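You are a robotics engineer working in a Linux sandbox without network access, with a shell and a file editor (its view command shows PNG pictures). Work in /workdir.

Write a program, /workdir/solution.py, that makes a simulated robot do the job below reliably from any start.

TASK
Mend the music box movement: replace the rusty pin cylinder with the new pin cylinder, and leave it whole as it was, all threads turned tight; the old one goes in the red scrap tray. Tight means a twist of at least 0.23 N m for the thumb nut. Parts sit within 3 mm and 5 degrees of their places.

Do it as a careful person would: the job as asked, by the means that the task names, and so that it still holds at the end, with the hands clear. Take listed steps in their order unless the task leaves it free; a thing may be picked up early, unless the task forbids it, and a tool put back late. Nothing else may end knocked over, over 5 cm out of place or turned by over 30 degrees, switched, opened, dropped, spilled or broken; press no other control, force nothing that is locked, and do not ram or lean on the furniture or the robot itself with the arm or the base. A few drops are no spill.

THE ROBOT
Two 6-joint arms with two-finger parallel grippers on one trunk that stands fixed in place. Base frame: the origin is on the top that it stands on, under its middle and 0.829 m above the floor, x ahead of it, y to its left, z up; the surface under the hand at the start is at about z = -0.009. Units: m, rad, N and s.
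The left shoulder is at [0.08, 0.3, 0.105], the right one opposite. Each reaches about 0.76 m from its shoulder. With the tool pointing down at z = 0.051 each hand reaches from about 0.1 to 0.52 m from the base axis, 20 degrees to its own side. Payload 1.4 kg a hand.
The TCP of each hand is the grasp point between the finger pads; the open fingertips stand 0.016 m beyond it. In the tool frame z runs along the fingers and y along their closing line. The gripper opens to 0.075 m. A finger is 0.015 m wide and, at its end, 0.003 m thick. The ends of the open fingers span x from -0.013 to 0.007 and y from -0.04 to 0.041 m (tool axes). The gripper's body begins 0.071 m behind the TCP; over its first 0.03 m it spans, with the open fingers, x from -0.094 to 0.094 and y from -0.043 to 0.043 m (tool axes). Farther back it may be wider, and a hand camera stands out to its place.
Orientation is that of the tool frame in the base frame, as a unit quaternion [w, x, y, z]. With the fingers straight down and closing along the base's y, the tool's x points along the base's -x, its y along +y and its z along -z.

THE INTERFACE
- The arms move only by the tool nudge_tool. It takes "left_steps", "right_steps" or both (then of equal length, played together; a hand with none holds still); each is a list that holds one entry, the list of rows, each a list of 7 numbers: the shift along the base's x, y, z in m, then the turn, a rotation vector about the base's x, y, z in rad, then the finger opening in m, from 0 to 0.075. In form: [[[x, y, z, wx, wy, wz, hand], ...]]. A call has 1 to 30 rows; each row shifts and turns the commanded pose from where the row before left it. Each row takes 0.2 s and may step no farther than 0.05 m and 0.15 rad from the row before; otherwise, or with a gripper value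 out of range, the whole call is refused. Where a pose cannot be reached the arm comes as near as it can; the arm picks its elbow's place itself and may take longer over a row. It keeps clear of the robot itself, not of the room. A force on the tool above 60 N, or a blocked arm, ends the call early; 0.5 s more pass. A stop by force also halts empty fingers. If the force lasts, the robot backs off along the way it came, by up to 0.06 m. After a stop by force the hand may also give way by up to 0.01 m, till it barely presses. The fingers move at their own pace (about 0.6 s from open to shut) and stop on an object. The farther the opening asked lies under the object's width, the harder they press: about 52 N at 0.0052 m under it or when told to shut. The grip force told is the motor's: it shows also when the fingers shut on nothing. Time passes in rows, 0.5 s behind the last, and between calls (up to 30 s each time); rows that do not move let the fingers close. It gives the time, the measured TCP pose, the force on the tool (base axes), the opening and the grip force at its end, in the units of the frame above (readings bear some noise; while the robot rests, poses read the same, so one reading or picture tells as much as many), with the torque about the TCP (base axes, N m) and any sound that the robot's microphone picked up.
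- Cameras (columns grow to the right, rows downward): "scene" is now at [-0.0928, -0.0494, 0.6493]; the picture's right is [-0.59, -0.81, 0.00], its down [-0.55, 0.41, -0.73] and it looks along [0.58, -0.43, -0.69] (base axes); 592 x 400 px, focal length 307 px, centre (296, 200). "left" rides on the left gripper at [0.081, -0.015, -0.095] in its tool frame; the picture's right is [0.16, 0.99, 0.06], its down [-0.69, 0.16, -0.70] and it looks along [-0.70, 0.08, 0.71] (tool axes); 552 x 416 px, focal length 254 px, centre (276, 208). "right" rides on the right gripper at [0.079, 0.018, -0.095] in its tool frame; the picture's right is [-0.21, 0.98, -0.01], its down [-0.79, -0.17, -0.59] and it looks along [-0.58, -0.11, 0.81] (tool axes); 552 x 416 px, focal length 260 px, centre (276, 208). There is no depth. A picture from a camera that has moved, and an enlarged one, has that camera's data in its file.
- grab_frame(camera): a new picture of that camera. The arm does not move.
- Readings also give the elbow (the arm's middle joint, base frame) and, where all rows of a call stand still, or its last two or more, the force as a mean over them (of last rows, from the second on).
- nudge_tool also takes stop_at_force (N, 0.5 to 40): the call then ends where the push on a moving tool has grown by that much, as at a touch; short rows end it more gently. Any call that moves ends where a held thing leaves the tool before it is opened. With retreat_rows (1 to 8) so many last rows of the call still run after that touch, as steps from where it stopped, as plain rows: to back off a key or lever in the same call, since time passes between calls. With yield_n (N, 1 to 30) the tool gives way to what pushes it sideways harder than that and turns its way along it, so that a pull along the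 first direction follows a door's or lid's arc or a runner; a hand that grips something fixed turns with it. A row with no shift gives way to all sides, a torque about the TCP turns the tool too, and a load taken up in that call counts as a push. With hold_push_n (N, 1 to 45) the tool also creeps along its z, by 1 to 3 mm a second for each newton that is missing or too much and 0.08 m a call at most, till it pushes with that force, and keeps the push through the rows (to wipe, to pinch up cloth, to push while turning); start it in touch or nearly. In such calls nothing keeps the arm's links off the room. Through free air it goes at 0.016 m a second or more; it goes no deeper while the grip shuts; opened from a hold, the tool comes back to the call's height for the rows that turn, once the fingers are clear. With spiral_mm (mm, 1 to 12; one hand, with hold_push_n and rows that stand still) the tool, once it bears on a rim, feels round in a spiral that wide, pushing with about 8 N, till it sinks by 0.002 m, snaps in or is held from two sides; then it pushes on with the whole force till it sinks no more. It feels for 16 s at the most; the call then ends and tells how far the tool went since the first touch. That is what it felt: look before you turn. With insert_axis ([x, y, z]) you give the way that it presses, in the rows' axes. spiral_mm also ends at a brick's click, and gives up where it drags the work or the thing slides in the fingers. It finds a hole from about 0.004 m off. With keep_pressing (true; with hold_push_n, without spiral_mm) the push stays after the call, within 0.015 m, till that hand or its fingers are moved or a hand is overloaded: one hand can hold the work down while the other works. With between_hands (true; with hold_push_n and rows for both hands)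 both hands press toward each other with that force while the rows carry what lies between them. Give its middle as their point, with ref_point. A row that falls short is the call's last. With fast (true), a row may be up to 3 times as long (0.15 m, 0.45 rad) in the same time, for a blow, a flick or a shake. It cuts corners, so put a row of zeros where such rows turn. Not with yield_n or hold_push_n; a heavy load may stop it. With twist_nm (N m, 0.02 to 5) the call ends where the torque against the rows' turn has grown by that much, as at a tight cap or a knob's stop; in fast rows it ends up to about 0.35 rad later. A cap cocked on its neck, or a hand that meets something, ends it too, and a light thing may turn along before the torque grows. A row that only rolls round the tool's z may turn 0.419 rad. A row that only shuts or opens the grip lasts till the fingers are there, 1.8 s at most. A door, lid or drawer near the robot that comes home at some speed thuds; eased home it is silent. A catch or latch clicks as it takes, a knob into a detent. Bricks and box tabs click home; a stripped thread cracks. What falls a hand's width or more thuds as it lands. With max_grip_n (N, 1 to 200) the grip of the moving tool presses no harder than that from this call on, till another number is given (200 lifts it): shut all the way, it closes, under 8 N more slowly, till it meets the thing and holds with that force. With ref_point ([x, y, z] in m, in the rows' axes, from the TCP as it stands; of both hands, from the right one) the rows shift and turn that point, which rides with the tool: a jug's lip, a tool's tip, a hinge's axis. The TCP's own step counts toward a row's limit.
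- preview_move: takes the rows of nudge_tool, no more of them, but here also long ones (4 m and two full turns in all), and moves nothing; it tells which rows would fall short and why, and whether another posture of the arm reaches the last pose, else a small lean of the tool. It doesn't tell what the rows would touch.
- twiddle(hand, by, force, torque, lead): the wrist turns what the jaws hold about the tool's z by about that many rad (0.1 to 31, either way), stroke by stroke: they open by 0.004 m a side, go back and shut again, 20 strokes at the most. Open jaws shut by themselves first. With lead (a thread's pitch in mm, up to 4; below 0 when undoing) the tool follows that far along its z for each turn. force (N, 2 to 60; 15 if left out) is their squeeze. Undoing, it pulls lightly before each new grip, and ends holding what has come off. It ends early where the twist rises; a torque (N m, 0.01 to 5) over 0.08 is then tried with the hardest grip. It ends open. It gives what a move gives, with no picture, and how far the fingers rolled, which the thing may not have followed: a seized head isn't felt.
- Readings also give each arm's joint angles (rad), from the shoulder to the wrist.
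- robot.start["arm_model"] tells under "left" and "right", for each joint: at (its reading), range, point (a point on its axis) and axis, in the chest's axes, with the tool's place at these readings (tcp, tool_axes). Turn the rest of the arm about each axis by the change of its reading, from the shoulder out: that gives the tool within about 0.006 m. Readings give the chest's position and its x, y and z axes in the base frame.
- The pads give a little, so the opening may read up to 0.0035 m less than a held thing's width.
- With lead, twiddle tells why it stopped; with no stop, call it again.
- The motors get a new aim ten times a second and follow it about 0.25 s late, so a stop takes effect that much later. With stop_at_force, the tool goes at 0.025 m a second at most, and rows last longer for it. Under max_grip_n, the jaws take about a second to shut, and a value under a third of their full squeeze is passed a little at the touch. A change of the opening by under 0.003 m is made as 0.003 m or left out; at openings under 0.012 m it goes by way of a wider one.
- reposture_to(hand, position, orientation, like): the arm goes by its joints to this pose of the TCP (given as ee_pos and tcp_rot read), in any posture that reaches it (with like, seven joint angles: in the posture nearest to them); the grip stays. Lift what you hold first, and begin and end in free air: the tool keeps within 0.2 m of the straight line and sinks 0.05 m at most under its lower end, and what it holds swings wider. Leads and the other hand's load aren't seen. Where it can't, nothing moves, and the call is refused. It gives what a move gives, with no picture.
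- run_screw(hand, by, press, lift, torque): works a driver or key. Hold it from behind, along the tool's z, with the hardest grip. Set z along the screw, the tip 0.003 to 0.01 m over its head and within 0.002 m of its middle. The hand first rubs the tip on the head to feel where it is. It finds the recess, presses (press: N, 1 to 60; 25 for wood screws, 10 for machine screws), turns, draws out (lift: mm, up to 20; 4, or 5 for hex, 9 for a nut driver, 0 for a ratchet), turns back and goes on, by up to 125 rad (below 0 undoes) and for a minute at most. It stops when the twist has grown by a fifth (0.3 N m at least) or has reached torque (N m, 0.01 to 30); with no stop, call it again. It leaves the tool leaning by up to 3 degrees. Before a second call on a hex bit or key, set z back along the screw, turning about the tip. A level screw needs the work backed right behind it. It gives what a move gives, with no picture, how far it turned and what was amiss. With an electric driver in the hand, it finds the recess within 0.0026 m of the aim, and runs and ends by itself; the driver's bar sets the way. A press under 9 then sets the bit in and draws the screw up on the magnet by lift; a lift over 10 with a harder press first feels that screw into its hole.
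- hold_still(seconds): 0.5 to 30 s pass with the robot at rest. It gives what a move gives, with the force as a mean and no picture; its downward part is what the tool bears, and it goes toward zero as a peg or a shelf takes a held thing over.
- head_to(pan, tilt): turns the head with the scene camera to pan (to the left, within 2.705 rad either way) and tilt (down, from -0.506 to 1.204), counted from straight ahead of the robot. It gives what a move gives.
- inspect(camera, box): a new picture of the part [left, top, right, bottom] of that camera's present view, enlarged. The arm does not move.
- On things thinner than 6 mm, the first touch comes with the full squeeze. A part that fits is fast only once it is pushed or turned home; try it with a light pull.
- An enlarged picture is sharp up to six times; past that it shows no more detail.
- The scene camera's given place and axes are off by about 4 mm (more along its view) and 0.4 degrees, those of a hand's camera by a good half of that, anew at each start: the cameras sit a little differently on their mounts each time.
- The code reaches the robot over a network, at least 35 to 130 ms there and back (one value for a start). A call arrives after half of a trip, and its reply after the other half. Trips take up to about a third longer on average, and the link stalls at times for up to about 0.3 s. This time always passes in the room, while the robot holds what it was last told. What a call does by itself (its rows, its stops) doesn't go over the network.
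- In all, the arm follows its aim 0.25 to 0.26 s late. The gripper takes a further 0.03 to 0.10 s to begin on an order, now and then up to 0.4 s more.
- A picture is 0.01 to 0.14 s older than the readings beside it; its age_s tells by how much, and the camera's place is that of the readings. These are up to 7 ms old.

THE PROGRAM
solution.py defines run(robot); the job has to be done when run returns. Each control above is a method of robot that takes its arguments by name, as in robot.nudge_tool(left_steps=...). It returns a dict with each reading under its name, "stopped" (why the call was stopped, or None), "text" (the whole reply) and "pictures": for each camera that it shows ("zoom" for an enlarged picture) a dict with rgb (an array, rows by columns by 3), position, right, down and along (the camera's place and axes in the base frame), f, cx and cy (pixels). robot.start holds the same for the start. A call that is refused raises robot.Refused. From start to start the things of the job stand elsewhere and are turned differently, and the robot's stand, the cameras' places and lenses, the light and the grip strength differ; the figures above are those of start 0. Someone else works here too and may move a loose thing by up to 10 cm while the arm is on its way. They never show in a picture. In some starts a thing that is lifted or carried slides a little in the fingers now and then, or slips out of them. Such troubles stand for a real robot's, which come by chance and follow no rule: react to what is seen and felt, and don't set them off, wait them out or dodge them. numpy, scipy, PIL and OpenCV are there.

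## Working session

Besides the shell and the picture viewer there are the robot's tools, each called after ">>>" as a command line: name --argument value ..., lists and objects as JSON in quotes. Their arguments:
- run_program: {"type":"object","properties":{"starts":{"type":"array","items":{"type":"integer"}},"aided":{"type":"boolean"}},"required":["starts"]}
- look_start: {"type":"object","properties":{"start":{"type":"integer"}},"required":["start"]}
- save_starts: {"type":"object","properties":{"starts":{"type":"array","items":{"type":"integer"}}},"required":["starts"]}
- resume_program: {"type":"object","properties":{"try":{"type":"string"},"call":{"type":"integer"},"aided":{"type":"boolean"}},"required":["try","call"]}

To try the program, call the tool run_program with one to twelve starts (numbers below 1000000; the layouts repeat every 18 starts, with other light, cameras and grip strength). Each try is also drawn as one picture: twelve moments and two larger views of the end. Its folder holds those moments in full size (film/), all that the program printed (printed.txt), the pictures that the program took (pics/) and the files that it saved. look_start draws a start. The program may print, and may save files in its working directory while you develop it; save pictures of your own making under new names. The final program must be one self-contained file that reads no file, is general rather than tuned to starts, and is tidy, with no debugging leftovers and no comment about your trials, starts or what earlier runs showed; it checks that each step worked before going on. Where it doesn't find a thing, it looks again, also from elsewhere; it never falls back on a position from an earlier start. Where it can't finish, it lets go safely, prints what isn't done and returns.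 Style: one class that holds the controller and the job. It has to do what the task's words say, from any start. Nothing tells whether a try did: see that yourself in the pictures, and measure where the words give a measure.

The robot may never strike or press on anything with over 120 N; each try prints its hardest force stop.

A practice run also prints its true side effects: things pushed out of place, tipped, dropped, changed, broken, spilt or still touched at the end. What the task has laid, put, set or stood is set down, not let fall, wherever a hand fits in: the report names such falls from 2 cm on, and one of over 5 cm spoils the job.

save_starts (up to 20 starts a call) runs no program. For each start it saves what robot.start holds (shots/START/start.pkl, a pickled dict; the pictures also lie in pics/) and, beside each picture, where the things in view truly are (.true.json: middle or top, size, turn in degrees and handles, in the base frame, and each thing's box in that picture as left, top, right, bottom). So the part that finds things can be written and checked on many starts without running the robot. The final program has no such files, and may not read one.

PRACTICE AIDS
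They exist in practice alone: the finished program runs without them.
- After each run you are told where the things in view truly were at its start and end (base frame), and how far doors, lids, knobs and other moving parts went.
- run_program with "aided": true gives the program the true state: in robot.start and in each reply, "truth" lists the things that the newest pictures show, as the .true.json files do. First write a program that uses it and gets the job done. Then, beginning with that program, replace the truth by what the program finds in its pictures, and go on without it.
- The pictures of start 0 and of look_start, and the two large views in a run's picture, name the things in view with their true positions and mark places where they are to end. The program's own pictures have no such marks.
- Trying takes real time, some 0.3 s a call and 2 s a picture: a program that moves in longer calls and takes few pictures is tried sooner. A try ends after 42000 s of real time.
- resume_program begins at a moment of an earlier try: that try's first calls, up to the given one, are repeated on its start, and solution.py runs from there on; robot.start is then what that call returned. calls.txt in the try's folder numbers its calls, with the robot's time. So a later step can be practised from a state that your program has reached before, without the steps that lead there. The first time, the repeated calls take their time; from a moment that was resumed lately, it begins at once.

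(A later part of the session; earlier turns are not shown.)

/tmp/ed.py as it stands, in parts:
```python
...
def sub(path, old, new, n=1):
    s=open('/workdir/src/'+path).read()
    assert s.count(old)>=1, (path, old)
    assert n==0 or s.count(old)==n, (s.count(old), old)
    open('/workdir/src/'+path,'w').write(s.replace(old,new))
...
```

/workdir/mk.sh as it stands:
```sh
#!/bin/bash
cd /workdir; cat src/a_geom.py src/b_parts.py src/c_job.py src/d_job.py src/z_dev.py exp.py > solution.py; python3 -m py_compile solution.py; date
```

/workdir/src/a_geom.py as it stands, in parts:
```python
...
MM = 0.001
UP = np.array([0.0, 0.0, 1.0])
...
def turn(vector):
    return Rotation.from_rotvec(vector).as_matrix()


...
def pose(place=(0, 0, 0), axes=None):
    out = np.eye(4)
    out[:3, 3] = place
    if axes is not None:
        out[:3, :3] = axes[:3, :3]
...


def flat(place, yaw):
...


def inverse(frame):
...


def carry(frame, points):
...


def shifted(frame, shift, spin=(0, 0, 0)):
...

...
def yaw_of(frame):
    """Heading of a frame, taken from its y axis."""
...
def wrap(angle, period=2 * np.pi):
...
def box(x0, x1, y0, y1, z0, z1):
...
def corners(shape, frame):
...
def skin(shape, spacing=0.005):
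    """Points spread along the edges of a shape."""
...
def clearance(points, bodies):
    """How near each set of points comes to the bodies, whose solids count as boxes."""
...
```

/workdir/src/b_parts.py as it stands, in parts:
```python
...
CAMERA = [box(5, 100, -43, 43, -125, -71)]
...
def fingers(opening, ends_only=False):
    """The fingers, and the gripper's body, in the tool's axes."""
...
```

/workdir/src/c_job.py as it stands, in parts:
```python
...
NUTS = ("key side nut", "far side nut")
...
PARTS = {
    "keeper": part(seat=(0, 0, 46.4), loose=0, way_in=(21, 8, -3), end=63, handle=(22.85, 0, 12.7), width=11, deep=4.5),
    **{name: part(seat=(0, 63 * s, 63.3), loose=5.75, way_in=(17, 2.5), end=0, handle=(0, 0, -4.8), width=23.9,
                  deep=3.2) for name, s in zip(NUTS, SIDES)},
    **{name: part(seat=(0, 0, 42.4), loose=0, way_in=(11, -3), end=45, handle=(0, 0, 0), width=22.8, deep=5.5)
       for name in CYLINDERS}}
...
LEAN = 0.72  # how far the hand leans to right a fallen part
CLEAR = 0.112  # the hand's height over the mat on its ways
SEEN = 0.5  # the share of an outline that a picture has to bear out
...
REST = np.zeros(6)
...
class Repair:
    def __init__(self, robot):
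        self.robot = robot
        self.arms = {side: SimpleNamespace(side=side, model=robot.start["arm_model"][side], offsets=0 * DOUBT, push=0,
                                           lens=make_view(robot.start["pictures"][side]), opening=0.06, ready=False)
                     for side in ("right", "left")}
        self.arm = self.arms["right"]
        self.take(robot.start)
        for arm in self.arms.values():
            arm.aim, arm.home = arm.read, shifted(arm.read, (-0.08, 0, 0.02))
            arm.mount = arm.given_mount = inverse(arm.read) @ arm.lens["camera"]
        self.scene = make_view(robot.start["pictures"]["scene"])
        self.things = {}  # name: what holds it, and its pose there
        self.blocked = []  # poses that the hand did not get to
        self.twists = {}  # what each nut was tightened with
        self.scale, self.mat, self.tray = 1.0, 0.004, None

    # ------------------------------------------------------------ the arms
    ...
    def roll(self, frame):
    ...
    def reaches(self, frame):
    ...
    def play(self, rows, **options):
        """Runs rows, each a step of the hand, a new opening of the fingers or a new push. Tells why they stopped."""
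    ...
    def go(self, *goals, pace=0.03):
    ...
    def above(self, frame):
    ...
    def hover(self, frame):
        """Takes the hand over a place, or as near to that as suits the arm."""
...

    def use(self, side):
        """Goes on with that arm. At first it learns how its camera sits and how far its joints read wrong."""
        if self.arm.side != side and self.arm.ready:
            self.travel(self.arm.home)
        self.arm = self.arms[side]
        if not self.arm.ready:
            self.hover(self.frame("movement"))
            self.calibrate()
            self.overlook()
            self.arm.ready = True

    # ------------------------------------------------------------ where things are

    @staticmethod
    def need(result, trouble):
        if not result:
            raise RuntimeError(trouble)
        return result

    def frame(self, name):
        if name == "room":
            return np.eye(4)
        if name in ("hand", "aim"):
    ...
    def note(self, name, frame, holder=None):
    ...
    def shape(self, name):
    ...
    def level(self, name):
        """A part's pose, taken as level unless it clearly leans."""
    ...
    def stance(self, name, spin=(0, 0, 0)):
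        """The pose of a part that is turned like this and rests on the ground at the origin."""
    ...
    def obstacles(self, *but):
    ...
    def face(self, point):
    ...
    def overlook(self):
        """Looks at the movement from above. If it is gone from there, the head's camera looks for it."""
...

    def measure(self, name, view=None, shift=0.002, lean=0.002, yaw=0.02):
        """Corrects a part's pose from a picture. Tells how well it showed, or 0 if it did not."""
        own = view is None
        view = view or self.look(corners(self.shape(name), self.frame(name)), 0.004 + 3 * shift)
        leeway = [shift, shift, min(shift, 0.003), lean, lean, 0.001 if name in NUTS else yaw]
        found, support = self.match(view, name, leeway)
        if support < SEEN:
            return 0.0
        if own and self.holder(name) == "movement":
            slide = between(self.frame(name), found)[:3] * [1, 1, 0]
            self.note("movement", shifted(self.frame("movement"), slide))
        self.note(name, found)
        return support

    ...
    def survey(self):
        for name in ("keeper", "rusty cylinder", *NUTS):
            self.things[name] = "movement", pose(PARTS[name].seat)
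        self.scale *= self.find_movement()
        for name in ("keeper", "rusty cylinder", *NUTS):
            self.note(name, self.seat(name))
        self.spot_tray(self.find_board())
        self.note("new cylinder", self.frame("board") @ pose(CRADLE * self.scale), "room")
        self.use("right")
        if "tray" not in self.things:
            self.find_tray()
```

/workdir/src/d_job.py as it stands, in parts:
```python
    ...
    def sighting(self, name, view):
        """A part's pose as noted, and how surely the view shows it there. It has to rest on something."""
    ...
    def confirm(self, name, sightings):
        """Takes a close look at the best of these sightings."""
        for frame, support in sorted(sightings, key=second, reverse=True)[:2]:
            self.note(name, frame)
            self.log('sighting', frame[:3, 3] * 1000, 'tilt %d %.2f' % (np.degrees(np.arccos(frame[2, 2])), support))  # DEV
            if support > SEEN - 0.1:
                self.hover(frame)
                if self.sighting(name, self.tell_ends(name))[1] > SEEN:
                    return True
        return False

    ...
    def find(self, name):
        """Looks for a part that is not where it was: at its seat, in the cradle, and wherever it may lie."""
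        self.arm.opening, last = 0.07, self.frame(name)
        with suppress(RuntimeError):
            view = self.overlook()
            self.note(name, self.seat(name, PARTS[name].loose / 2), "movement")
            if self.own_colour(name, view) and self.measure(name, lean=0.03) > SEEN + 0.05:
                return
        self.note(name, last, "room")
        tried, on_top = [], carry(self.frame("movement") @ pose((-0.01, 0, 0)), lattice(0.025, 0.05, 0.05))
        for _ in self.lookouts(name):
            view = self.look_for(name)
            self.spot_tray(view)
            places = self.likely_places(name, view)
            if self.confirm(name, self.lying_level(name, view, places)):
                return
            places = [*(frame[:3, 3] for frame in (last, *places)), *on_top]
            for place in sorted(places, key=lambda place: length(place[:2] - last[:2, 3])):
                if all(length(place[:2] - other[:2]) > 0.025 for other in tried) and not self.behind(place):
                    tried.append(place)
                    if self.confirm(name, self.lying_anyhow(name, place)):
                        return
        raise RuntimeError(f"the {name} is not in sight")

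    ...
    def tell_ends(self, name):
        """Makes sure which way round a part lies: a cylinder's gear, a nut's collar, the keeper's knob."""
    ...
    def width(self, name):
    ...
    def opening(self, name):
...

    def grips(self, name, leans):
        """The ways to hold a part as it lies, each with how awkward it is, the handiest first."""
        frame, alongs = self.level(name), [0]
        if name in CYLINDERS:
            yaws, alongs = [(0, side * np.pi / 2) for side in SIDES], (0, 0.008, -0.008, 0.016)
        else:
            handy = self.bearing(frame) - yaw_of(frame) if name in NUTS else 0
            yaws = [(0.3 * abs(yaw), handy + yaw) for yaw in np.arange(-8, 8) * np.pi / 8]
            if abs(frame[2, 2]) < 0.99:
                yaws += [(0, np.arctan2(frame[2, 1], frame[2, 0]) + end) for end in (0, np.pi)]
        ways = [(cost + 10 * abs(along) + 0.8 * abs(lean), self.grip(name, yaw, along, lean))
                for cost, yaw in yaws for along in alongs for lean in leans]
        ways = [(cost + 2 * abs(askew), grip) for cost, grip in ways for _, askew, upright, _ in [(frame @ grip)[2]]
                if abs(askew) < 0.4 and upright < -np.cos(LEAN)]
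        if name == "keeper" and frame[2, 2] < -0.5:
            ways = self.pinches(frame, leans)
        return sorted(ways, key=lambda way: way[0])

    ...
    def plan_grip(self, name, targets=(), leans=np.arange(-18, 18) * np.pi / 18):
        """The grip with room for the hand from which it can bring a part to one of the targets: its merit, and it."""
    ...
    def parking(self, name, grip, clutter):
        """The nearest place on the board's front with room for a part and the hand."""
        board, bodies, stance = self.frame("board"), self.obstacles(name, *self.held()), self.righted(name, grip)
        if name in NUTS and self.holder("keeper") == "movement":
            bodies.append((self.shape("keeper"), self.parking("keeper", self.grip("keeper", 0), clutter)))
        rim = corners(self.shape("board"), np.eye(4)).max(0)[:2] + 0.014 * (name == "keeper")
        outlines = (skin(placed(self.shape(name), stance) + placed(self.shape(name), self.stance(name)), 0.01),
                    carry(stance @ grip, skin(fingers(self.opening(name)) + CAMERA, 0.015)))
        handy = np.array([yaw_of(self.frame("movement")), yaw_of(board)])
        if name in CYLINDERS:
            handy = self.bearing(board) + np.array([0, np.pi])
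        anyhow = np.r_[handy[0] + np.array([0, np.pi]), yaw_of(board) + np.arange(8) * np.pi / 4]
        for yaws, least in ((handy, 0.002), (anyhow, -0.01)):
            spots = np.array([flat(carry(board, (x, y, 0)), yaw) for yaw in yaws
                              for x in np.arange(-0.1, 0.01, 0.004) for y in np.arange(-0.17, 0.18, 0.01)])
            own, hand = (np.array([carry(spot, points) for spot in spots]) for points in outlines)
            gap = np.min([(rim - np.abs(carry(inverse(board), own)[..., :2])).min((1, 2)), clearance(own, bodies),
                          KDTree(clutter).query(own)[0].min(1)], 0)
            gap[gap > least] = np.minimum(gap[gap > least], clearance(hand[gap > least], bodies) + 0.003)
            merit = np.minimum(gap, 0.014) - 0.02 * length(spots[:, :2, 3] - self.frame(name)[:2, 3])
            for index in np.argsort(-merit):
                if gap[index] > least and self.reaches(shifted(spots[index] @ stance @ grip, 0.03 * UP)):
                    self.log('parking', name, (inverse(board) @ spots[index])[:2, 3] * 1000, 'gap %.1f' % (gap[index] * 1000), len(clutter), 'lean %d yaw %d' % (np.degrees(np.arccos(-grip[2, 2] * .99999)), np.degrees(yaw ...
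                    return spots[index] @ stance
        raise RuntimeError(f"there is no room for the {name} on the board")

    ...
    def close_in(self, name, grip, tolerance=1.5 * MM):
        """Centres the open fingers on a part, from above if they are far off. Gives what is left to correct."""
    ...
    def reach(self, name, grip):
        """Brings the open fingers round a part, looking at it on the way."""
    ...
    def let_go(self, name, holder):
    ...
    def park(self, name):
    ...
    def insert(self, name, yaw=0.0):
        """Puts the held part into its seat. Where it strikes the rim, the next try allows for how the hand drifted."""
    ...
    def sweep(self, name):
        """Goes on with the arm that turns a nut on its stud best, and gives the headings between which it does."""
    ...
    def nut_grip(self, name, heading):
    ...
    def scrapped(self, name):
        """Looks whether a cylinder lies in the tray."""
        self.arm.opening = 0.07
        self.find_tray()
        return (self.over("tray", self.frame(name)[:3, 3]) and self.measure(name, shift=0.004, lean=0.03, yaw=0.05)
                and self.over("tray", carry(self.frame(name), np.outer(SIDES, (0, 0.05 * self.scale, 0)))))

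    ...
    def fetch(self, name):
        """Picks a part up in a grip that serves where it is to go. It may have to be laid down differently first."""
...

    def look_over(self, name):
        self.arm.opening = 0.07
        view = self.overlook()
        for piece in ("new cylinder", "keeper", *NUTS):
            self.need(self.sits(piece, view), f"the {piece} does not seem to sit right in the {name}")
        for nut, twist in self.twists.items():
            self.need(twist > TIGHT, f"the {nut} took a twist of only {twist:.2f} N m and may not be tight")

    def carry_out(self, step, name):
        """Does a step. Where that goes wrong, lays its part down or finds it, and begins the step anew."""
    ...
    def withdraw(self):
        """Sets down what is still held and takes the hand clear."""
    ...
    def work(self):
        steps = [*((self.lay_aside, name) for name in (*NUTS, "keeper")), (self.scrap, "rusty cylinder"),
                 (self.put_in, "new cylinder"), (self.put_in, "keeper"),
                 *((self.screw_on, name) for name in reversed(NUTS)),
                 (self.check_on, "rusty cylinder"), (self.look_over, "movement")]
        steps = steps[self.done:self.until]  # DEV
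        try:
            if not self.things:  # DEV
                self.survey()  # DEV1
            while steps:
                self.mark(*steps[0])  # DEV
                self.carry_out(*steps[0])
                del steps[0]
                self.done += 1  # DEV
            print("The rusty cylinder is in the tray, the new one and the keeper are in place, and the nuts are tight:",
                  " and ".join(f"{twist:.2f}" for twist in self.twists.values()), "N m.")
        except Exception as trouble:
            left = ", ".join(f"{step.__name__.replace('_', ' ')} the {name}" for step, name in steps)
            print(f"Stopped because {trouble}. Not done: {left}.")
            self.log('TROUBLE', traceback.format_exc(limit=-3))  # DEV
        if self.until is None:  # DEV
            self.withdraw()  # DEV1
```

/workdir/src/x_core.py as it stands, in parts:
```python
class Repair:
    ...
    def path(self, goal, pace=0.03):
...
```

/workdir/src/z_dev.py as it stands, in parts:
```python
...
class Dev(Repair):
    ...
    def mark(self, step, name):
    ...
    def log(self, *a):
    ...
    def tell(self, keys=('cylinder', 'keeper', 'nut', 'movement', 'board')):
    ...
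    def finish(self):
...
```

```bash
cd /workdir && ./lg 066 | grep -n "SETUP" ; ./lg 066 | sed -n '/SETUP/,$p' | sed 's/ -> t[0-9]*/ ->/' | cut -c1-190
```

```text
47:SETUP DONE 36
SETUP DONE 36
TRUE new p [310 -171 42] y-82 t0; beari [318 -170 56] y-81 t0; thumb [300 -108 57] y-63 t0; thumb [306 -286 5] y121 t180; rusty [233 -374 15] y88 t4; repai [285 -259 8] y-93 t0; music [304 -
merits key side nut {'right': np.float64(0.24236096306306523) 'left': 0}
GRIP [47.3 16 -86.6] [-81.6 -29.3 -49.9]
 #37 r=[-18.4 -8.1 -74] [5.8 -29.2 16.3] n7 op38 -> [286.3 -296 42.3] [8.5 -28.1 20.9] F [0 1 4] Mz -0.02 op 38.0 0 
#38 key side [1.5 1.4 -1.2] [0.5 0.1 0] S0.60* hand [3.5 2.4 52.3]
 #39 r=[5.4 2.4 -8.2] [0.5 0.1 0] n13 op38 -> [290.9 -293 30.7] [9.4 -27.6 21.3] F [1 1 0] Mz -0.07 op 38.0 0 
settle [0.8 0.4 1.1] [0.1 -0.2 -0.2] F1.2
 #40 r=[9.8 3.4 -19.7] [0 0.1 0.1] n14 op38 -> [301 -289.6 13] [9.4 -27.7 21.3] F [1 1 2] Mz -0.01 op 38.0 0 
settle [0.6 0.1 2.4] [0.1 -0.3 -0.2] F2.4
 #41 r=[-0.3 -0.1 -1.5] [0 0.2 0.1] n12 op38 -> [302 -288.9 12.7] [9.6 -28 21.8] F [-1 0 1] Mz 0.06 op 38.0 0 
settle [1.6 0.8 2.1] [0.1 -0.7 0.1] F1.2
 #42 r=[-0.9 -0.5 -1.3] [0 0.4 -0.1] n12 op38 -> [302.5 -288.8 12.6] [9.7 -27.9 21.6] F [0 1 3] Mz 0.03 op 38.0 0 
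settle [2.1 0.9 2] [0.3 -0.5 -0.1] F2.7
#43 key side [0.3 0.9 -0.5] [0 0 0] S0.55* hand [3.3 0.7 18.4]
 #44 r=[-0.9 0.3 -1.7] [-0.2 0.3 0] n12 op38 -> [302.6 -289.2 12.5] [9.4 -28 21.4] F [-1 0 6] Mz -0.05 op 38.0 0 
settle [1.9 -0.3 2.4] [0 -0.7 -0.3] F6.3
#45 key side [0.2 -0.4 0.1] [0 0 0] S0.55* hand [3.6 0.7 18.3]
 #46 r=[0.2 -0.4 0.1] [0 0 0] n12 op38 -> [303.1 -288.9 12.5] [9.6 -27.9 21.5] F [-1 -1 4] Mz -0.03 op 38.0 0 
settle [2.2 0.3 2.4] [0.2 -0.5 -0.1] F4.5
#47 key side [0.1 0.3 0.1] [0 0 0] S0.55* hand [3.9 0.7 18]
 #48 r=[0.1 0.3 0.1] [0 0 0] n12 op38 -> [303.8 -288.9 12.5] [9.6 -27.9 21.4] F [1 0 4] Mz -0.05 op 38.0 0 
settle [2.7 0.1 2.2] [0.2 -0.5 -0.2] F4.2
#49 key side [0.1 0 -0.1] [0 0 0] S0.55* hand [4.6 0.8 17.7]
 #50 r=[0.1 0 -0.1] [0 0 0] n12 op38 -> [304 -288.7 12.5] [9.7 -28.1 21.7] F [-1 0 3] Mz 0.06 op 38.0 0 
settle [2.8 0.3 2.3] [0.2 -0.8 0] F2.8
 #51 r=[-1.7 -0.2 -1.4] [-0.1 0.4 0] n12 op38 -> [304.3 -288.6 12.4] [9.5 -28.1 21.4] F [0 0 4] Mz 0.04 op 38.0 0 
settle [3.1 0.4 2.2] [0.1 -0.8 -0.2] F4.2
#52 key side [-0.3 0 -0.1] [0 0 0] S0.55* hand [5.1 0.9 17.4]
 #53 r=[-0.3 0 -0.1] [0 0 0] n12 op38 -> [304.3 -288.9 12.5] [9.8 -28.6 21.6] F [-3 1 4] Mz -0.02 op 38.0 0 
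settle [3.4 0 2.4] [0.3 -1.3 -0.2] F5.1
#54 key side [0.1 -0.3 0.2] [0 0 0] S0.55* hand [5.3 0.9 17.3]
 #55 r=[0.1 -0.3 0.2] [0 0 0] n12 op38 -> [304.6 -288.7 12.5] [9.8 -28.6 21.6] F [-2 0 4] Mz 0.03 op 38.0 0 
settle [3.6 0.5 2.2] [0.3 -1.3 -0.2] F3.9
 #56 r=[-2.2 -0.3 -1.3] [-0.2 0.6 0.1] n12 op38 -> [304.7 -288.4 12.4] [9.6 -28.4 21.6] F [1 0 5] Mz 0.02 op 38.0 0 
settle [3.7 0.8 2.1] [0.1 -1.1 -0.1] F5.4
LookupError the fingers do not get round the key side nut
TRUE new p [310 -171 42] y-82 t0; beari [319 -170 56] y-81 t0; thumb [301 -108 57] y-62 t0; thumb [307 -286 5] y121 t180; rusty [233 -374 15] y88 t4; repai [285 -259 8] y-93 t0; music [304 -
 #57 r=[-9.8 112.8 101.5] [-12.6 27 8.2] n9 op70 -> [282.7 -180.1 104.3] [-2.2 1.3 28.4] F [-4 -2 -2] Mz 0.03 op 70.0 0 
#58 movement [-2.3 7 0.2] [0 0.1 -1.6] S0.68 hand [-31.7 -0.4 103.7]
#59 key side [-2.8 -3.8 -1.5] [-0.2 0.2 0] S0.15 hand [-2.3 -61.6 39]
 #60 r=[19.1 -110.3 0.7] [-0.2 -0.1 -25.4] n6 op70 -> [302.6 -287.5 105.4] [-1.9 2.8 2.7] F [-1 0 -1] Mz -0.06 op 70.0 0 
#61 tray 7 [array([236.8 -377  -7.3 66.3 140.9])]
key side [0.9 -0.9 0.6] [0 0 0] S0.19 hand [-128.3 -35.2 95.4]
key side [0.4 0.9 0.7] [0 0 0] S0.15 hand [-176.5 180.8 91.9]
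key side [-1.6 0.8 -0.6] [0 0 0] S0.27 hand [-136.6 120 95.1]
key side [0.3 0.9 0.2] [0 0 0] S0.10 hand [-135 39 94.9]
 #62 r=[0 0 0] [0 0 0] n3 op70 -> [302.2 -287.4 105.5] [-1.8 2.9 2.9] F [0 0 0] Mz 0.01 op 70.0 0 
#63 sighting [307.1 -290.7 13] tilt 1 0.78
 #64 r=[-2.9 -2.3 0] [0 0 -0.5] n3 op70 -> [301.4 -290.1 106.3] [-1.8 2.9 2.3] F [5 0 1] Mz -0.04 op 70.0 0 
#65 ends [(0.71 249) (0.59 366)] [307.3 -291.2 2.5] tilt 179 own 0.59
merits key side nut {'right': np.float64(0.16721122500722055) 'left': 0}
GRIP [14.3 30.3 -94.2] [-38.6 -85.9 -33.5]
 #66 r=[-7.2 -14.5 -69.9] [15.5 -16.2 62.1] n9 op38 -> [293.5 -306.2 40.1] [14.4 -7.1 66.6] F [1 1 2] Mz -0.08 op 38.0 0 
#67 key side [0.2 1 -1] [0.5 0.3 0] S0.57* hand [-7 -3.1 48.1]
 #68 r=[1.6 3.1 -8.7] [0.5 0.3 0] n13 op38 -> [295.4 -302 27.6] [15.3 -6.4 66.4] F [0 0 -1] Mz 0.05 op 38.0 0 
settle [-5 -1.6 -5.8] [-1.7 0.7 -0.1] F1.0
 #69 r=[3 0.9 3] [0.9 -0.4 0] n12 op38 -> [296.9 -300.9 29.8] [16.4 -6.5 66.6] F [-2 0 -1] Mz 0.01 op 38.0 0 
settle [-3.5 -0.5 -3.6] [-0.7 0.5 0.1] F2.1
 #70 r=[2.1 0.3 2.2] [0.3 -0.3 0] n12 op38 -> [299.3 -300.5 31.6] [16.6 -6.8 66.8] F [-2 0 -2] Mz 0.04 op 38.0 0 
settle [-1.1 -0.1 -1.8] [-0.5 0.2 0.1] F3.0
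 #71 r=[3.7 6.8 -19.6] [0.2 -0.2 -0.1] n14 op38 -> [303.7 -294.2 13.8] [16.8 -7.2 66.5] F [0 0 0] Mz 0.04 op 38.0 0 
settle [0.3 -0.5 1.1] [-0.2 -0.1 -0.2] F0.5
#72 key side [0.2 1.5 -0.5] [0 0 0] S0.55* hand [-1.3 1 19.5]
 #73 r=[0.1 1.8 -1.2] [0.1 0 0.1] n12 op38 -> [304.1 -293.7 13.8] [16.6 -7.1 66.6] F [3 0 2] Mz -0.02 op 38.0 0 
settle [0.4 -1.5 1.6] [-0.4 0 -0.1] F3.4
 #74 r=[-0.3 0.9 -1] [0.2 0 0] n12 op38 -> [304.4 -293.2 13.7] [16.7 -7.2 66.5] F [2 0 3] Mz 0.01 op 38.0 0 
settle [0.7 -1 1.5] [-0.4 0 -0.2] F3.3
 #75 r=[-0.4 0.6 -0.9] [0.2 0 0.1] n12 op38 -> [304.5 -292.5 13.7] [17 -7.2 66.7] F [-1 0 3] Mz 0.03 op 38.0 0 
settle [0.8 -0.3 1.5] [0 -0.1 -0.1] F3.4
#76 key side [0.2 0.8 0.1] [0 0 0] S0.56* hand [0 1.1 19]
 #77 max_g=40 r=[0 0 0] [0 0 0] n1 op0 -> [304 -291.6 13.9] [17.2 -7.1 66.7] F [1 -1 3] Mz 0.04 op 23.1 35 
 #78 r=[0 0 13.3] [0 0 0] n9 op0 -> [302.6 -291.1 20.6] [17.3 -6.4 66.7] F [-3 -1 -2] Mz 0.03 op 23.1 35 
#79 key side [-0.1 -0.2 0.7] [-0.1 0.1 0] S0.59* hand [0.6 0.2 18.2]
```

```bash
cd /workdir && python3 tools/show.py 066 3 0.8 38 43 65 67 72 79 && sed -n 177,345p src/a_geom.py
```

```text
def hidden(points, eye, bodies):
    """Which points lie behind any of the bodies, each a (shape, pose), as seen from the eye."""
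    out = np.zeros(len(points), bool)
    for shape, frame in bodies:
        back = inverse(frame)
        start = carry(back, points)
        rays = unit(carry(back, eye) - start)
        for solid in shape:
            middle = solid["corners"].mean(0)
            reach = length(solid["corners"] - middle).max()
            near = np.flatnonzero(~out & (length(np.cross(middle - start, rays)) < reach))
            room = solid["offsets"] - 0.03 * MM - start[near] @ solid["normals"].T
            rate = rays[near] @ solid["normals"].T + 1e-12
            enter = np.where(rate < 0, room / rate, 0).max(1, initial=0)
            out[near] = enter < np.where(rate > 0, room / rate, np.inf).min(1, initial=np.inf)
    return out


# ---------------------------------------------------------------- pictures

def make_view(picture, camera=None):
    if camera is None:
        camera = pose(picture["position"], Rotation.from_matrix(
            np.c_[picture["right"], picture["down"], picture["along"]]).as_matrix())
    rgb = np.asarray(picture["rgb"], np.uint8)
    tones = cv2.GaussianBlur(rgb.astype(np.float32), (0, 0), 0.7) @ TONES
    return {"rgb": rgb, "tones": tones, "camera": camera, "f": picture["f"],
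            "centre": np.array([picture["cx"] - 0.5, picture["cy"] - 0.5]), "size": np.array(rgb.shape[1::-1])}


def project(view, points):
    local = carry(inverse(view["camera"]), points)
    return view["centre"] + view["f"] * local[..., :2] / np.maximum(local[..., 2:], 0.01)


def on_level(view, pixels, height):
    """Where the rays of these pixels meet a level plane."""
    flat_rays = (np.asarray(pixels, float) - view["centre"]) / view["f"]
    rays = np.concatenate([flat_rays, np.ones_like(flat_rays[..., :1])], -1) @ view["camera"][:3, :3].T
    eye = view["camera"][:3, 3]
    return eye + rays * (height - eye[2]) / np.minimum(rays[..., 2:], -0.02)


def within(view, pixels, margin=3):
    return np.all((pixels > margin) & (pixels < view["size"] - 1 - margin), -1)


def shown(view, points, bodies):
    """Which points lie in the picture, and not behind any of the bodies."""
    inside = within(view, project(view, points))
    inside[inside] = ~hidden(points[inside], view["camera"][:3, 3], bodies)
    return inside


def pick(image, pixels):
    pixels = np.float32(pixels)
    rows = pixels.reshape(len(pixels), -1, 2)
    got = cv2.remap(image, rows[..., 0], rows[..., 1], cv2.INTER_LINEAR, borderMode=cv2.BORDER_REPLICATE)
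    return got.reshape(pixels.shape[:-1] + image.shape[2:])


def outline(view, shape, frame, others=(), spacing=4):
    """Points along the edges of a shape that the view shows, and the edges' directions, in the shape's axes."""
    edges = np.concatenate([solid["edges"] for solid in shape])
    eye = carry(inverse(frame), view["camera"][:3, 3])
    facing = np.sum(edges[:, 2:] * (eye - edges[:, :1]), 2) > 0
    sharp = np.sum(edges[:, 2] * edges[:, 3], 1) < 0.7
    keep = (facing[:, 0] ^ facing[:, 1]) | (sharp & facing[:, 0])
    ends = project(view, carry(frame, edges[:, :2]))
    spans = np.minimum(length(ends[:, 1] - ends[:, 0]), 1500) * keep
    total = np.cumsum(spans)
    marks = np.arange(spacing / 2, total[-1], spacing)
    index = np.searchsorted(total, marks)
    along = edges[index, 1] - edges[index, 0]
    share = ((total[index] - marks) / spans[index])[:, None]
    points = edges[index, 1] - along * share
    proud = points + 0.02 * MM * (edges[index, 2] + edges[index, 3])
    keep = shown(view, carry(frame, proud), [(shape, frame), *others])
    outline.last = (index[keep], share[keep])  # DEV
    return points[keep], unit(along[keep])


def across(view, points, directions):
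    """Pixels of edge points, and the edges' normals in the picture."""
    pixels = project(view, points)
    along = unit(project(view, points + 0.1 * MM * directions) - pixels)
    return pixels, np.c_[-along[:, 1], along[:, 0]]


def traced(view, shape, frame, others):
    points, directions = outline(view, shape, frame, others)
    return across(view, carry(frame, points), directions @ frame[:3, :3].T)


def nearest_edges(view, pixels, normals, reach):
    """For each edge point, the distance along its normal to the likeliest edge, and that edge's weight."""
    steps = np.arange(-np.ceil(reach) - 2, np.ceil(reach) + 3)
    line = pixels[:, None] + steps[:, None] * normals[:, None]
    side = 1.5 * np.c_[-normals[:, 1], normals[:, 0]][:, None]
    profile = sum(pick(view["tones"], line + k * side) for k in (-1, 0, 1)) / 3
    slope = length(profile[:, 2:] - profile[:, :-2])
    before, here, after = slope[:, :-2], slope[:, 1:-1], slope[:, 2:]
    contrast = here / (profile[:, 2:-2, 0] + 40)
    strength = contrast ** 2 / (contrast ** 2 + 0.1 ** 2) * ((here >= before) & (here > after))
    best = np.argmax(strength * (1 + contrast) * np.exp(-(steps[2:-2] / reach) ** 2), 1)
    at = np.arange(len(best)), best
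    fine = (before[at] - after[at]) / np.minimum(2 * (before[at] + after[at] - 2 * here[at]), -1e-6)
    return steps[2:-2][best] + np.clip(fine, -0.5, 0.5), strength[at]


def fit(views, shape, guess, leeway, others=(), reaches=(8, 5, 3, 2), start=None):
    """Moves a shape till its edges lie on the pictures' edges.

    leeway: how far the guess may be off along and about each base axis.
    Returns the pose and the share of the outline that the pictures bear out.
    """
    frame, stiff, support = guess if start is None else start, np.diag(1 / np.square(leeway)), 0.0
    for reach in reaches:
        matches = []
        for view in views:
            points, directions = outline(view, shape, frame, others)
            if len(points) >= 8:
                pixels, normals = across(view, carry(frame, points), directions @ frame[:3, :3].T)
                offset, weight = nearest_edges(view, pixels, normals, reach)
                matches.append((view, points, pixels + offset[:, None] * normals, normals, weight))
        if not matches:
            return frame, 0.0
        for _ in range(5):
            matrix, pull, borne = stiff.copy(), stiff @ between(frame, guess), []
            for view, points, targets, normals, weight in matches:
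                world = carry(frame, points)
                local = carry(inverse(view["camera"]), world)
                miss = np.sum((targets - project(view, world)) * normals, 1)
                slope = np.c_[normals, -np.sum(normals * local[:, :2], 1) / local[:, 2]]
                slope = slope * view["f"] / local[:, 2:] @ view["camera"][:3, :3].T
                rows = np.c_[slope, np.cross(world - frame[:3, 3], slope)]
                trust = 0.2 * weight / (1 + (miss / (0.4 * reach)) ** 2) ** 2
                matrix += rows.T @ (rows * trust[:, None])
                pull += rows.T @ (trust * miss)
                borne.append(weight * np.exp(-(miss / 1.5) ** 2))
            step = np.linalg.solve(matrix, pull)
            frame = shifted(frame, step[:3], step[3:])
        support = float(np.concatenate(borne).mean())
    return frame, support


def edge_maps(view):
    """For eight directions, how clearly an edge runs across each (half-size picture)."""
    if "maps" not in view:
        tones = view["tones"]
        gx, gy = (cv2.Sobel(tones, -1, k, 1 - k) / (4 * (tones[..., :1] + 40)) for k in (1, 0))
        xx, xy, yy = (cv2.pyrDown(np.sum(a * b, 2)) for a, b in ((gx, gx), (gx, gy), (gy, gy)))
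        view["maps"] = []
        for angle in np.arange(8) * np.pi / 8:
            c, s = np.float32([np.cos(2 * angle), np.sin(2 * angle)])
            clear = np.maximum((xx - yy) * c + 2 * xy * s, 0) / (xx + yy + 1e-9)
            strength = clear ** 3 * (xx + yy) / (xx + yy + 0.08 ** 2)
            view["maps"].append(cv2.GaussianBlur(strength, (0, 0), 0.7))
    return view["maps"]


def cells(pixels, normals):
    """The edge map, the row and the column of each edge point."""
    direction = np.arctan2(normals[:, 1], normals[:, 0])
    return np.int32(np.round(direction * 8 / np.pi)) % 8, *np.int32(pixels.T[::-1] / 2 + 0.5)


def best_shifts(view, pixels, normals, radius, count):
    """The shifts in the picture that lay most of the edge points on edges: (score, shift) pairs."""
```

View /workdir/pics/a.png

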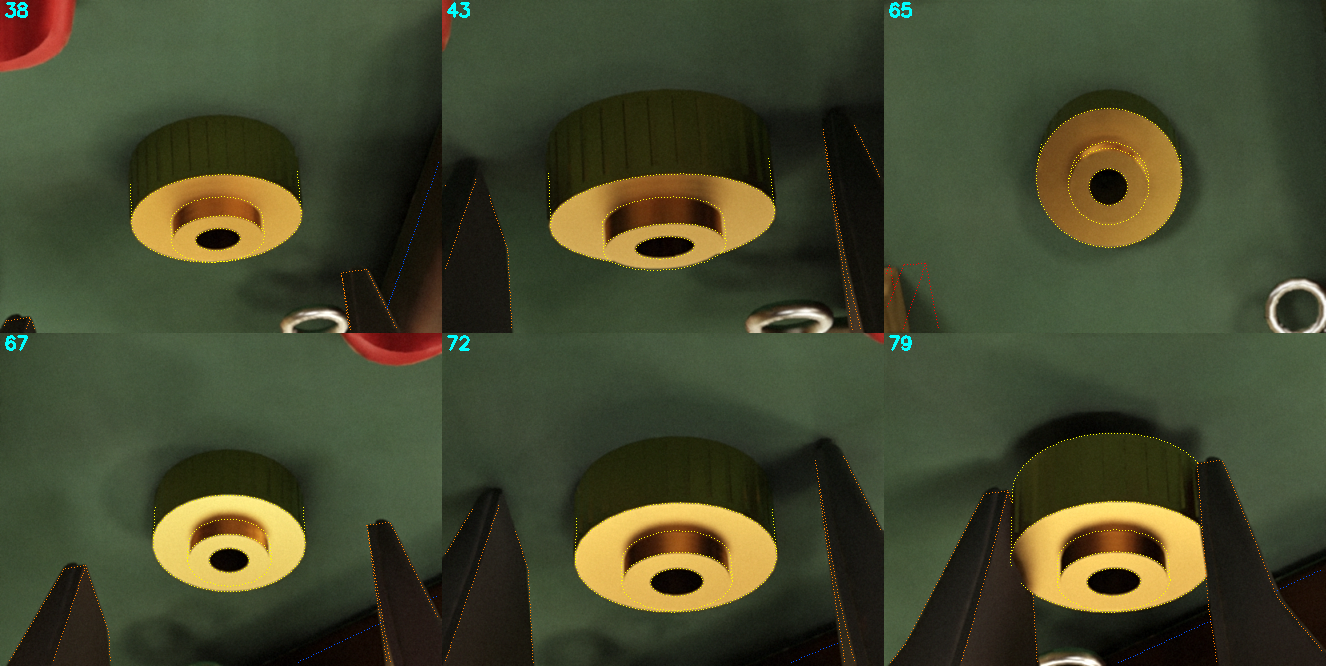

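```bash
cd /workdir && diff -rq src src_bak064; cat final.sh; cat tools/ed.py; sed -n 345,459p src/a_geom.py
```

```text
#!/bin/bash
# builds the final, self-contained solution.py
cd /workdir; python3 - <<'PY'
text = ''.join(open('src/%s.py' % n).read() for n in ('a_geom', 'b_parts', 'c_job', 'd_job'))
out = []
for line in text.split('\n'):
    if line.endswith('# DEV'): continue
    if line.endswith('# DEV1'): line = line[4:-len('  # DEV1')]
    out.append(line)
head = open('src/head.txt').read()
open('solution.py', 'w').write(head + '\n'.join(out).rstrip('\n') + '\n\n\ndef run(robot):\n    Repair(robot).work()\n')
PY
python3 -m py_compile solution.py; grep -nE "DEV|self\.log|traceback|pickle|open\(" solution.py; wc solution.py; date
import re
def sub(path, old, new, n=1):
    s=open('/workdir/src/'+path).read()
    assert s.count(old)>=1, (path, old)
    assert n==0 or s.count(old)==n, (s.count(old), old)
    open('/workdir/src/'+path,'w').write(s.replace(old,new))
def meth(path, name, new):
    """replace a whole method (or delete with '')"""
    s=open('/workdir/src/'+path).read()
    m=re.search(r'^    def %s\(.*?(?=^    def |^    # ---|^    @|\Z)'%name, s, re.S|re.M); assert m, name
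    open('/workdir/src/'+path,'w').write(s[:m.start()]+(new.strip('\n')+'\n\n' if new else '')+s[m.end():])
    """The shifts in the picture that lay most of the edge points on edges: (score, shift) pairs."""
    r = max(1, int(radius / 2))
    maps = [cv2.copyMakeBorder(m, r, r, r, r, cv2.BORDER_CONSTANT, value=0.1) for m in edge_maps(view)]
    votes = np.zeros((2 * r + 1, 2 * r + 1), np.float32)
    for k, v, u in zip(*cells(pixels, normals)):
        votes += maps[k][v:v + 2 * r + 1, u:u + 2 * r + 1]
    found = []
    for _ in range(count):
        _, score, _, at = cv2.minMaxLoc(votes)
        found.append((score / len(pixels), 2.0 * (np.array(at) - r)))
        cv2.circle(votes, at, 3, 0, -1)
    return found


def search(view, shape, guesses, radius, others=(), count=3, level=True):
    """The best starting poses within radius (m) of the guesses, shifted on the level or across the view."""
    found = []
    for guess in guesses:
        points, directions = outline(view, shape, guess, others, 5)
        if len(points) < 8:
            continue
        world = carry(guess, points)
        middle = world.mean(0)
        per_pixel = carry(inverse(view["camera"]), middle)[2] / view["f"]
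        pixels, normals = across(view, world, directions @ guess[:3, :3].T)
        for score, shift in best_shifts(view, pixels, normals, min(radius / per_pixel, 400), count):
            if level:
                move = on_level(view, project(view, middle) + shift, middle[2]) - middle
            else:
                move = view["camera"][:3, :2] @ shift * per_pixel
            found.append((score, shifted(guess, move)))
    return [frame for _, frame in sorted(found, key=lambda pair: -pair[0])[:count]]


def best_fit(view, shape, starts, leeway, others, guess=None):
    """Fits from each start, and refines the best. Without a guess, each start is its own."""
    fits = [(*fit([view], shape, s if guess is None else guess, leeway, others, (8, 5, 3), s), s) for s in starts]
    if not fits:
        return guess, 0.0
    found, _, start = max(fits, key=second)
    return fit([view], shape, start if guess is None else guess, leeway, others, (5, 3, 2), found)


def discount(view, known, screens):
    """Marks the edges of known bodies in a view, so that they do not count for anything else."""
    maps = np.array(edge_maps(view))
    marks = np.zeros(maps.shape, np.uint8)
    for shape, frame in known:
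        for k, v, u in zip(*cells(*traced(view, shape, frame, screens))):
            cv2.circle(marks[k], (int(u), int(v)), round(1 + view["f"] / 350), 1, -1)
    view["known"] = marks + np.roll(marks, 1, 0) + np.roll(marks, -1, 0) > 0
    view["maps"] = np.where(view["known"], np.minimum(maps, 0.2), maps)


def own_support(view, shape, frame, screens):
    """The share of a shape's outline that a view bears out apart from the marked edges."""
    pixels, normals = traced(view, shape, frame, screens)
    new = ~view["known"][cells(pixels, normals)]
    if new.sum() < 8:
        return 0.0
    offset, weight = nearest_edges(view, pixels[new], normals[new], 2)
    whole = len(outline({**view, "centre": view["centre"] + 2000, "size": view["size"] + 4000}, shape, frame)[0])
    return np.sum(weight * np.exp(-(offset / 1.5) ** 2)) / max(new.sum(), 0.5 * whole)


def standing_out(view, shape, middle, yaws, known, grounds, count=4):
    """Level poses round the middle at which something of this shape differs from the grounds, the best first.

    known: bodies to pass over. grounds: for each kind of ground, points that mostly show it.
    """
    step, reach = 0.002, 90
    grid = np.moveaxis(np.mgrid[-reach:reach + 1, -reach:reach + 1, :1], 0, -1)[:, :, 0] * step + middle
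    points = grid + shape[0]["corners"].mean(0) * UP
    tints = np.log(np.float32(view["rgb"]) + 20) @ (TONES * np.float32([0.4, 1, 1]))
    odd = np.ones(grid.shape[:2])
    for ground in grounds:
        ground = ground[shown(view, ground, known)]
        if len(ground) > 5:
            tint = np.median(pick(tints, project(view, ground)), 0)
            odd = np.minimum(odd, np.maximum(length(pick(tints, project(view, points)) - tint) / 0.2 - 0.8, 0))
    odd[~shown(view, points.reshape(-1, 3), known).reshape(odd.shape)] = 0.25
    top = pick(view["rgb"], project(view, points))  # DEV
    scores = []
    for yaw in yaws:
        plan = np.zeros((91, 91))
        for solid in shape:
            rim = np.int32(np.round(carry(flat(0, yaw), solid["corners"])[:, 1::-1] / step) + 45)
            cv2.fillConvexPoly(plan, cv2.convexHull(rim), 1)
        ring = cv2.dilate(plan, np.ones((9, 9))) - cv2.dilate(plan, np.ones((3, 3)))
        scores.append(cv2.filter2D(odd, -1, plan / plan.sum() - 0.7 * ring / ring.sum()))
    best, found = np.max(scores, 0), []
    while len(found) < count and best.max() > 0.4:
        column, row = cv2.minMaxLoc(best)[3]
        standing_out.scores = ([] if not found else standing_out.scores) + [round(float(best.max()), 2)]; standing_out.maps = top, odd  # DEV
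        found.append(flat(grid[row, column], yaws[np.argmax([score[row, column] for score in scores])]))
        cv2.circle(best, (column, row), 14, 0, -1)
    return found


def green(rgb):
    red, leaf, blue = np.moveaxis(np.float32(rgb), -1, 0)
    return (leaf > 1.04 * red) & (leaf > 0.92 * blue) & (blue > 0.4 * leaf)


def patches(view, mask, height):
    """The mask's patches laid on a level plane: pose, width and length of the oblong round each, and its area."""
    mask = cv2.morphologyEx(np.uint8(mask), cv2.MORPH_OPEN, np.ones((2, 2)))
    found = []
    for contour in cv2.findContours(mask, cv2.RETR_EXTERNAL, cv2.CHAIN_APPROX_SIMPLE)[0]:
        if cv2.arcLength(contour, True) > 80:
            hull = cv2.convexHull(np.float32(on_level(view, contour[:, 0], height)[:, :2]))
            middle, size, angle = cv2.minAreaRect(hull)
            yaw = wrap(np.radians(angle) + (size[0] > size[1]) * np.pi / 2, np.pi)
            found.append((flat((*middle, height), yaw), *sorted(size), cv2.contourArea(hull)))
    return found
```

```bash
cd /workdir && python3 - <<'E'
import sys; sys.path.insert(0,'tools')
from ed import *
sub('c_job.py','''    def use(self, side):''','''    def spread(self):
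        """Takes the empty hand up, and opens it wide for a free view."""
        self.go(self.above(self.frame("hand")))
        self.arm.opening = 0.07

    def use(self, side):''')
sub('d_job.py','''        self.arm.opening, last = 0.07, self.frame(name)
''','''        last = self.frame(name)
        self.spread()
''')
sub('d_job.py','''        self.arm.opening = 0.07
''','''        self.spread()
''',3)
sub('c_job.py','''    def measure(self, name, view''','''    def seen(self, name, frame, support):
        """Whether a part at this pose shows well enough. The collar of a fallen nut hardly shows against its face."""
        return support > SEEN - 0.06 * (name in NUTS and frame[2, 2] < 0.5)

    def measure(self, name, view''')
sub('c_job.py','''        if support < SEEN:
            return 0.0''','''        if not self.seen(name, found, support):
            return 0.0''')
sub('c_job.py','''    def seen(self, name''','''    @staticmethod
    def seen(name''')
sub('d_job.py','''if self.sighting(name, self.tell_ends(name))[1] > SEEN:''','''if self.seen(name, *self.sighting(name, self.tell_ends(name))):''')
sub('d_job.py','''    def grips(self, name, leans):''','''    def off_ground(self, name, grip):
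        """A grip raised so far that the fingertips stay over what the part lies on."""
        frame = self.level(name)
        lowest, tips = (corners(*body)[:, 2].min() for body in (
            (self.shape(name), frame), (fingers(self.width(name), True), frame @ grip)))
        return inverse(frame) @ shifted(frame @ grip, max(lowest + 1.5 * MM - tips, 0) * UP)

    def grips(self, name, leans):''')
sub('d_job.py','''        ways = [(cost + 10 * abs(along) + 0.8 * abs(lean), self.grip(name, yaw, along, lean))
                for cost, yaw in yaws for along in alongs for lean in leans]
        ways = [(cost + 2 * abs(askew), grip) for cost, grip in ways for _, askew, upright, _ in [(frame @ grip)[2]]
                if abs(askew) < 0.4 and upright < -np.cos(LEAN)]
''','''        ways = [(cost + 10 * abs(along) + 0.8 * abs(lean) + (abs(lean) > RIGHTING), self.grip(name, yaw, along, lean))
                for cost, yaw in yaws for along in alongs for lean in leans]
        ways = [(cost + 2 * abs(askew), self.off_ground(name, grip)) for cost, grip in ways
                for _, askew, upright, _ in [(frame @ grip)[2]] if abs(askew) < 0.4 and upright < -np.cos(LEAN)]
''')
sub('c_job.py','''CLEAR = 0.112''','''RIGHTING = 2.65  # how far a grip may lean from an overturned nut's upright, if the nut is to come to lie on its rim
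CLEAR = 0.112''')
sub('d_job.py','''            merit = np.minimum(gap, 0.014) - 0.02''','''            merit = np.minimum(gap, ample) - 0.02''')
sub('d_job.py','''        for yaws, least in ((handy''','''        ample = 0.035 if name in NUTS and stance[2, 2] < 0.9 else 0.014
        for yaws, least in ((handy''')
sub('d_job.py','''    def look_over(self, name):''','''    def straighten_by(self, name):
        """Where the movement has turned along with the nuts, slides one end of it back, holding that nut lightly."""
        if abs(wrap(self.first_yaw - yaw_of(self.frame("movement")))) < ASKEW:
            return
        grip = self.nut_grip(name, np.mean(self.sweep(name)))
        self.reach(name, grip)
        self.close_in(name, grip)
        self.play([0], max_grip_n=12)
        pivot = self.frame("movement") @ pose(-PARTS[name].seat)
        swing = pivot @ flat(0, wrap(self.first_yaw - yaw_of(pivot)) / 2) @ inverse(pivot)
        self.go(swing @ self.frame("aim"), pace=0.003)
        self.note("movement", swing @ self.frame("movement"))
        self.let_go(name, "movement")
        self.overlook()

    def look_over(self, name):''')
sub('d_job.py','''                 *((self.screw_on, name) for name in reversed(NUTS)),
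''','''                 *product((self.screw_on, self.straighten_by), NUTS[::-1]),
''')
sub('c_job.py','''CLEAR = 0.112''','''ASKEW = 0.2  # how far the movement may be left turned on the mat
CLEAR = 0.112''')
sub('c_job.py','''        self.scale, self.mat, self.tray = 1.0, 0.004, None
''','''        self.scale, self.mat, self.tray, self.first_yaw = 1.0, 0.004, None, None
''')
sub('c_job.py','''        self.use("right")
        if "tray"''','''        self.use("right")
        self.first_yaw = yaw_of(self.frame("movement"))
        if "tray"''')
E
grep -n "spread()" src/*.py; grep -n "def corners" -A3 src/a_geom.py; cat > exp_flip.py <<'E'

class Flipper(Dev):
    def find(self,name):
        try: super().find(name)
        finally:
            f=self.frame(name); self.log('FOUND',name,self.n,f[:3,3]*1000,'tilt %d'%np.degrees(np.arccos(np.clip(f[2,2],-1,1)))); self.tell(('nut',))
    def pick_up(self,name,grip):
        if grip is not None: G=self.level(name)@grip; self.log('GRIP',self.n,self.arm.side,'lean %d'%np.degrees(np.arcsin(G[2,0])),'head %d'%np.degrees(yaw_of(G)))
        super().pick_up(name,grip)
    def again(self,name):
        self.fetch(name); self.park(name)
    def overturn(self,name):
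        b=self.frame('board'); bodies=self.obstacles(name)
        for lean in self.rng.permutation([-.65,.65]):
            grip=self.plan_grip(name,leans=[lean])[1]
            if grip is None: continue
            for _ in range(300):
                spot=carry(b,(self.rng.uniform(-.07,.05),self.rng.uniform(-.1,.15),0))
                if clearance(spot[None]+.01*UP,bodies)<.016: continue
                T=flat(spot+.075*UP,self.rng.uniform(0,6.28))@pose(axes=turn(grip[:3,1]*np.sign(lean)*2.05)); H=T@grip
                if abs(np.degrees(np.arccos(-H[2,2]))-80)>5: T=flat(spot+.075*UP,self.rng.uniform(0,6.28))@pose(axes=turn(-grip[:3,1]*np.sign(lean)*2.05)); H=T@grip
                pts=carry(H,skin(fingers(.04)+CAMERA+[box(-90,60,-45,45,-230,-110)]))
                if self.reaches(H) and clearance(pts,bodies)>.008 and pts[:,2].min()>self.mat+.003 and abs(self.roll(H))<.6: break
            else: continue
            self.pick_up(name,grip); self.go(shifted(self.above(self.frame('hand')),.03*UP),shifted(H,.07*UP),H)
            self.note(name,self.frame(name),'room'); self.play([self.opening(name),REST],fast=True); self.log('DROP',self.n,spot*1000)
            self.note(name,flat(spot+.012*UP,0)); self.go(shifted(H,.07*UP)); self.hover(pose(spot)); return True
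        self.log('NO DROP')
def run(robot):
    j=Flipper(robot); j.rng=np.random.default_rng(int(abs(robot.start['right_ee_pos'][0])*1e5+abs(robot.start['left_ee_pos'][2])*1e7))
    import io,contextlib
    try:
        j.survey(); y=j.first_yaw; name=NUTS[0]
        with contextlib.redirect_stdout(io.StringIO()):
            for target in (y-.55,y):
                j.first_yaw=target
                for n in NUTS[::-1]: j.carry_out(j.straighten_by,n); j.log('YAW',j.n,np.degrees([yaw_of(j.frame('movement'))-y])); j.tell(('movement','board','nut'))
            j.carry_out(j.lay_aside,name)
            for k in range(2):
                j.mark(j.overturn,name)
                if not j.carry_out(j.overturn,name): break
                j.find(name); j.carry_out(j.again,name)
        j.tell()
    except RuntimeError as e: print('SKIP',e); j.log('SKIP',e)
    finally: j.withdraw(); j.finish()
E
cp exp_flip.py exp.py && ./mk.sh
```

```text
src/d_job.py:95:        self.spread()
src/d_job.py:565:        self.spread()
src/d_job.py:588:            self.spread()
src/d_job.py:643:        self.spread()
155:def corners(shape, frame):
156-    return carry(frame, np.concatenate([solid["corners"] for solid in shape]))
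157-
158-
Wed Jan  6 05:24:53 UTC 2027
```

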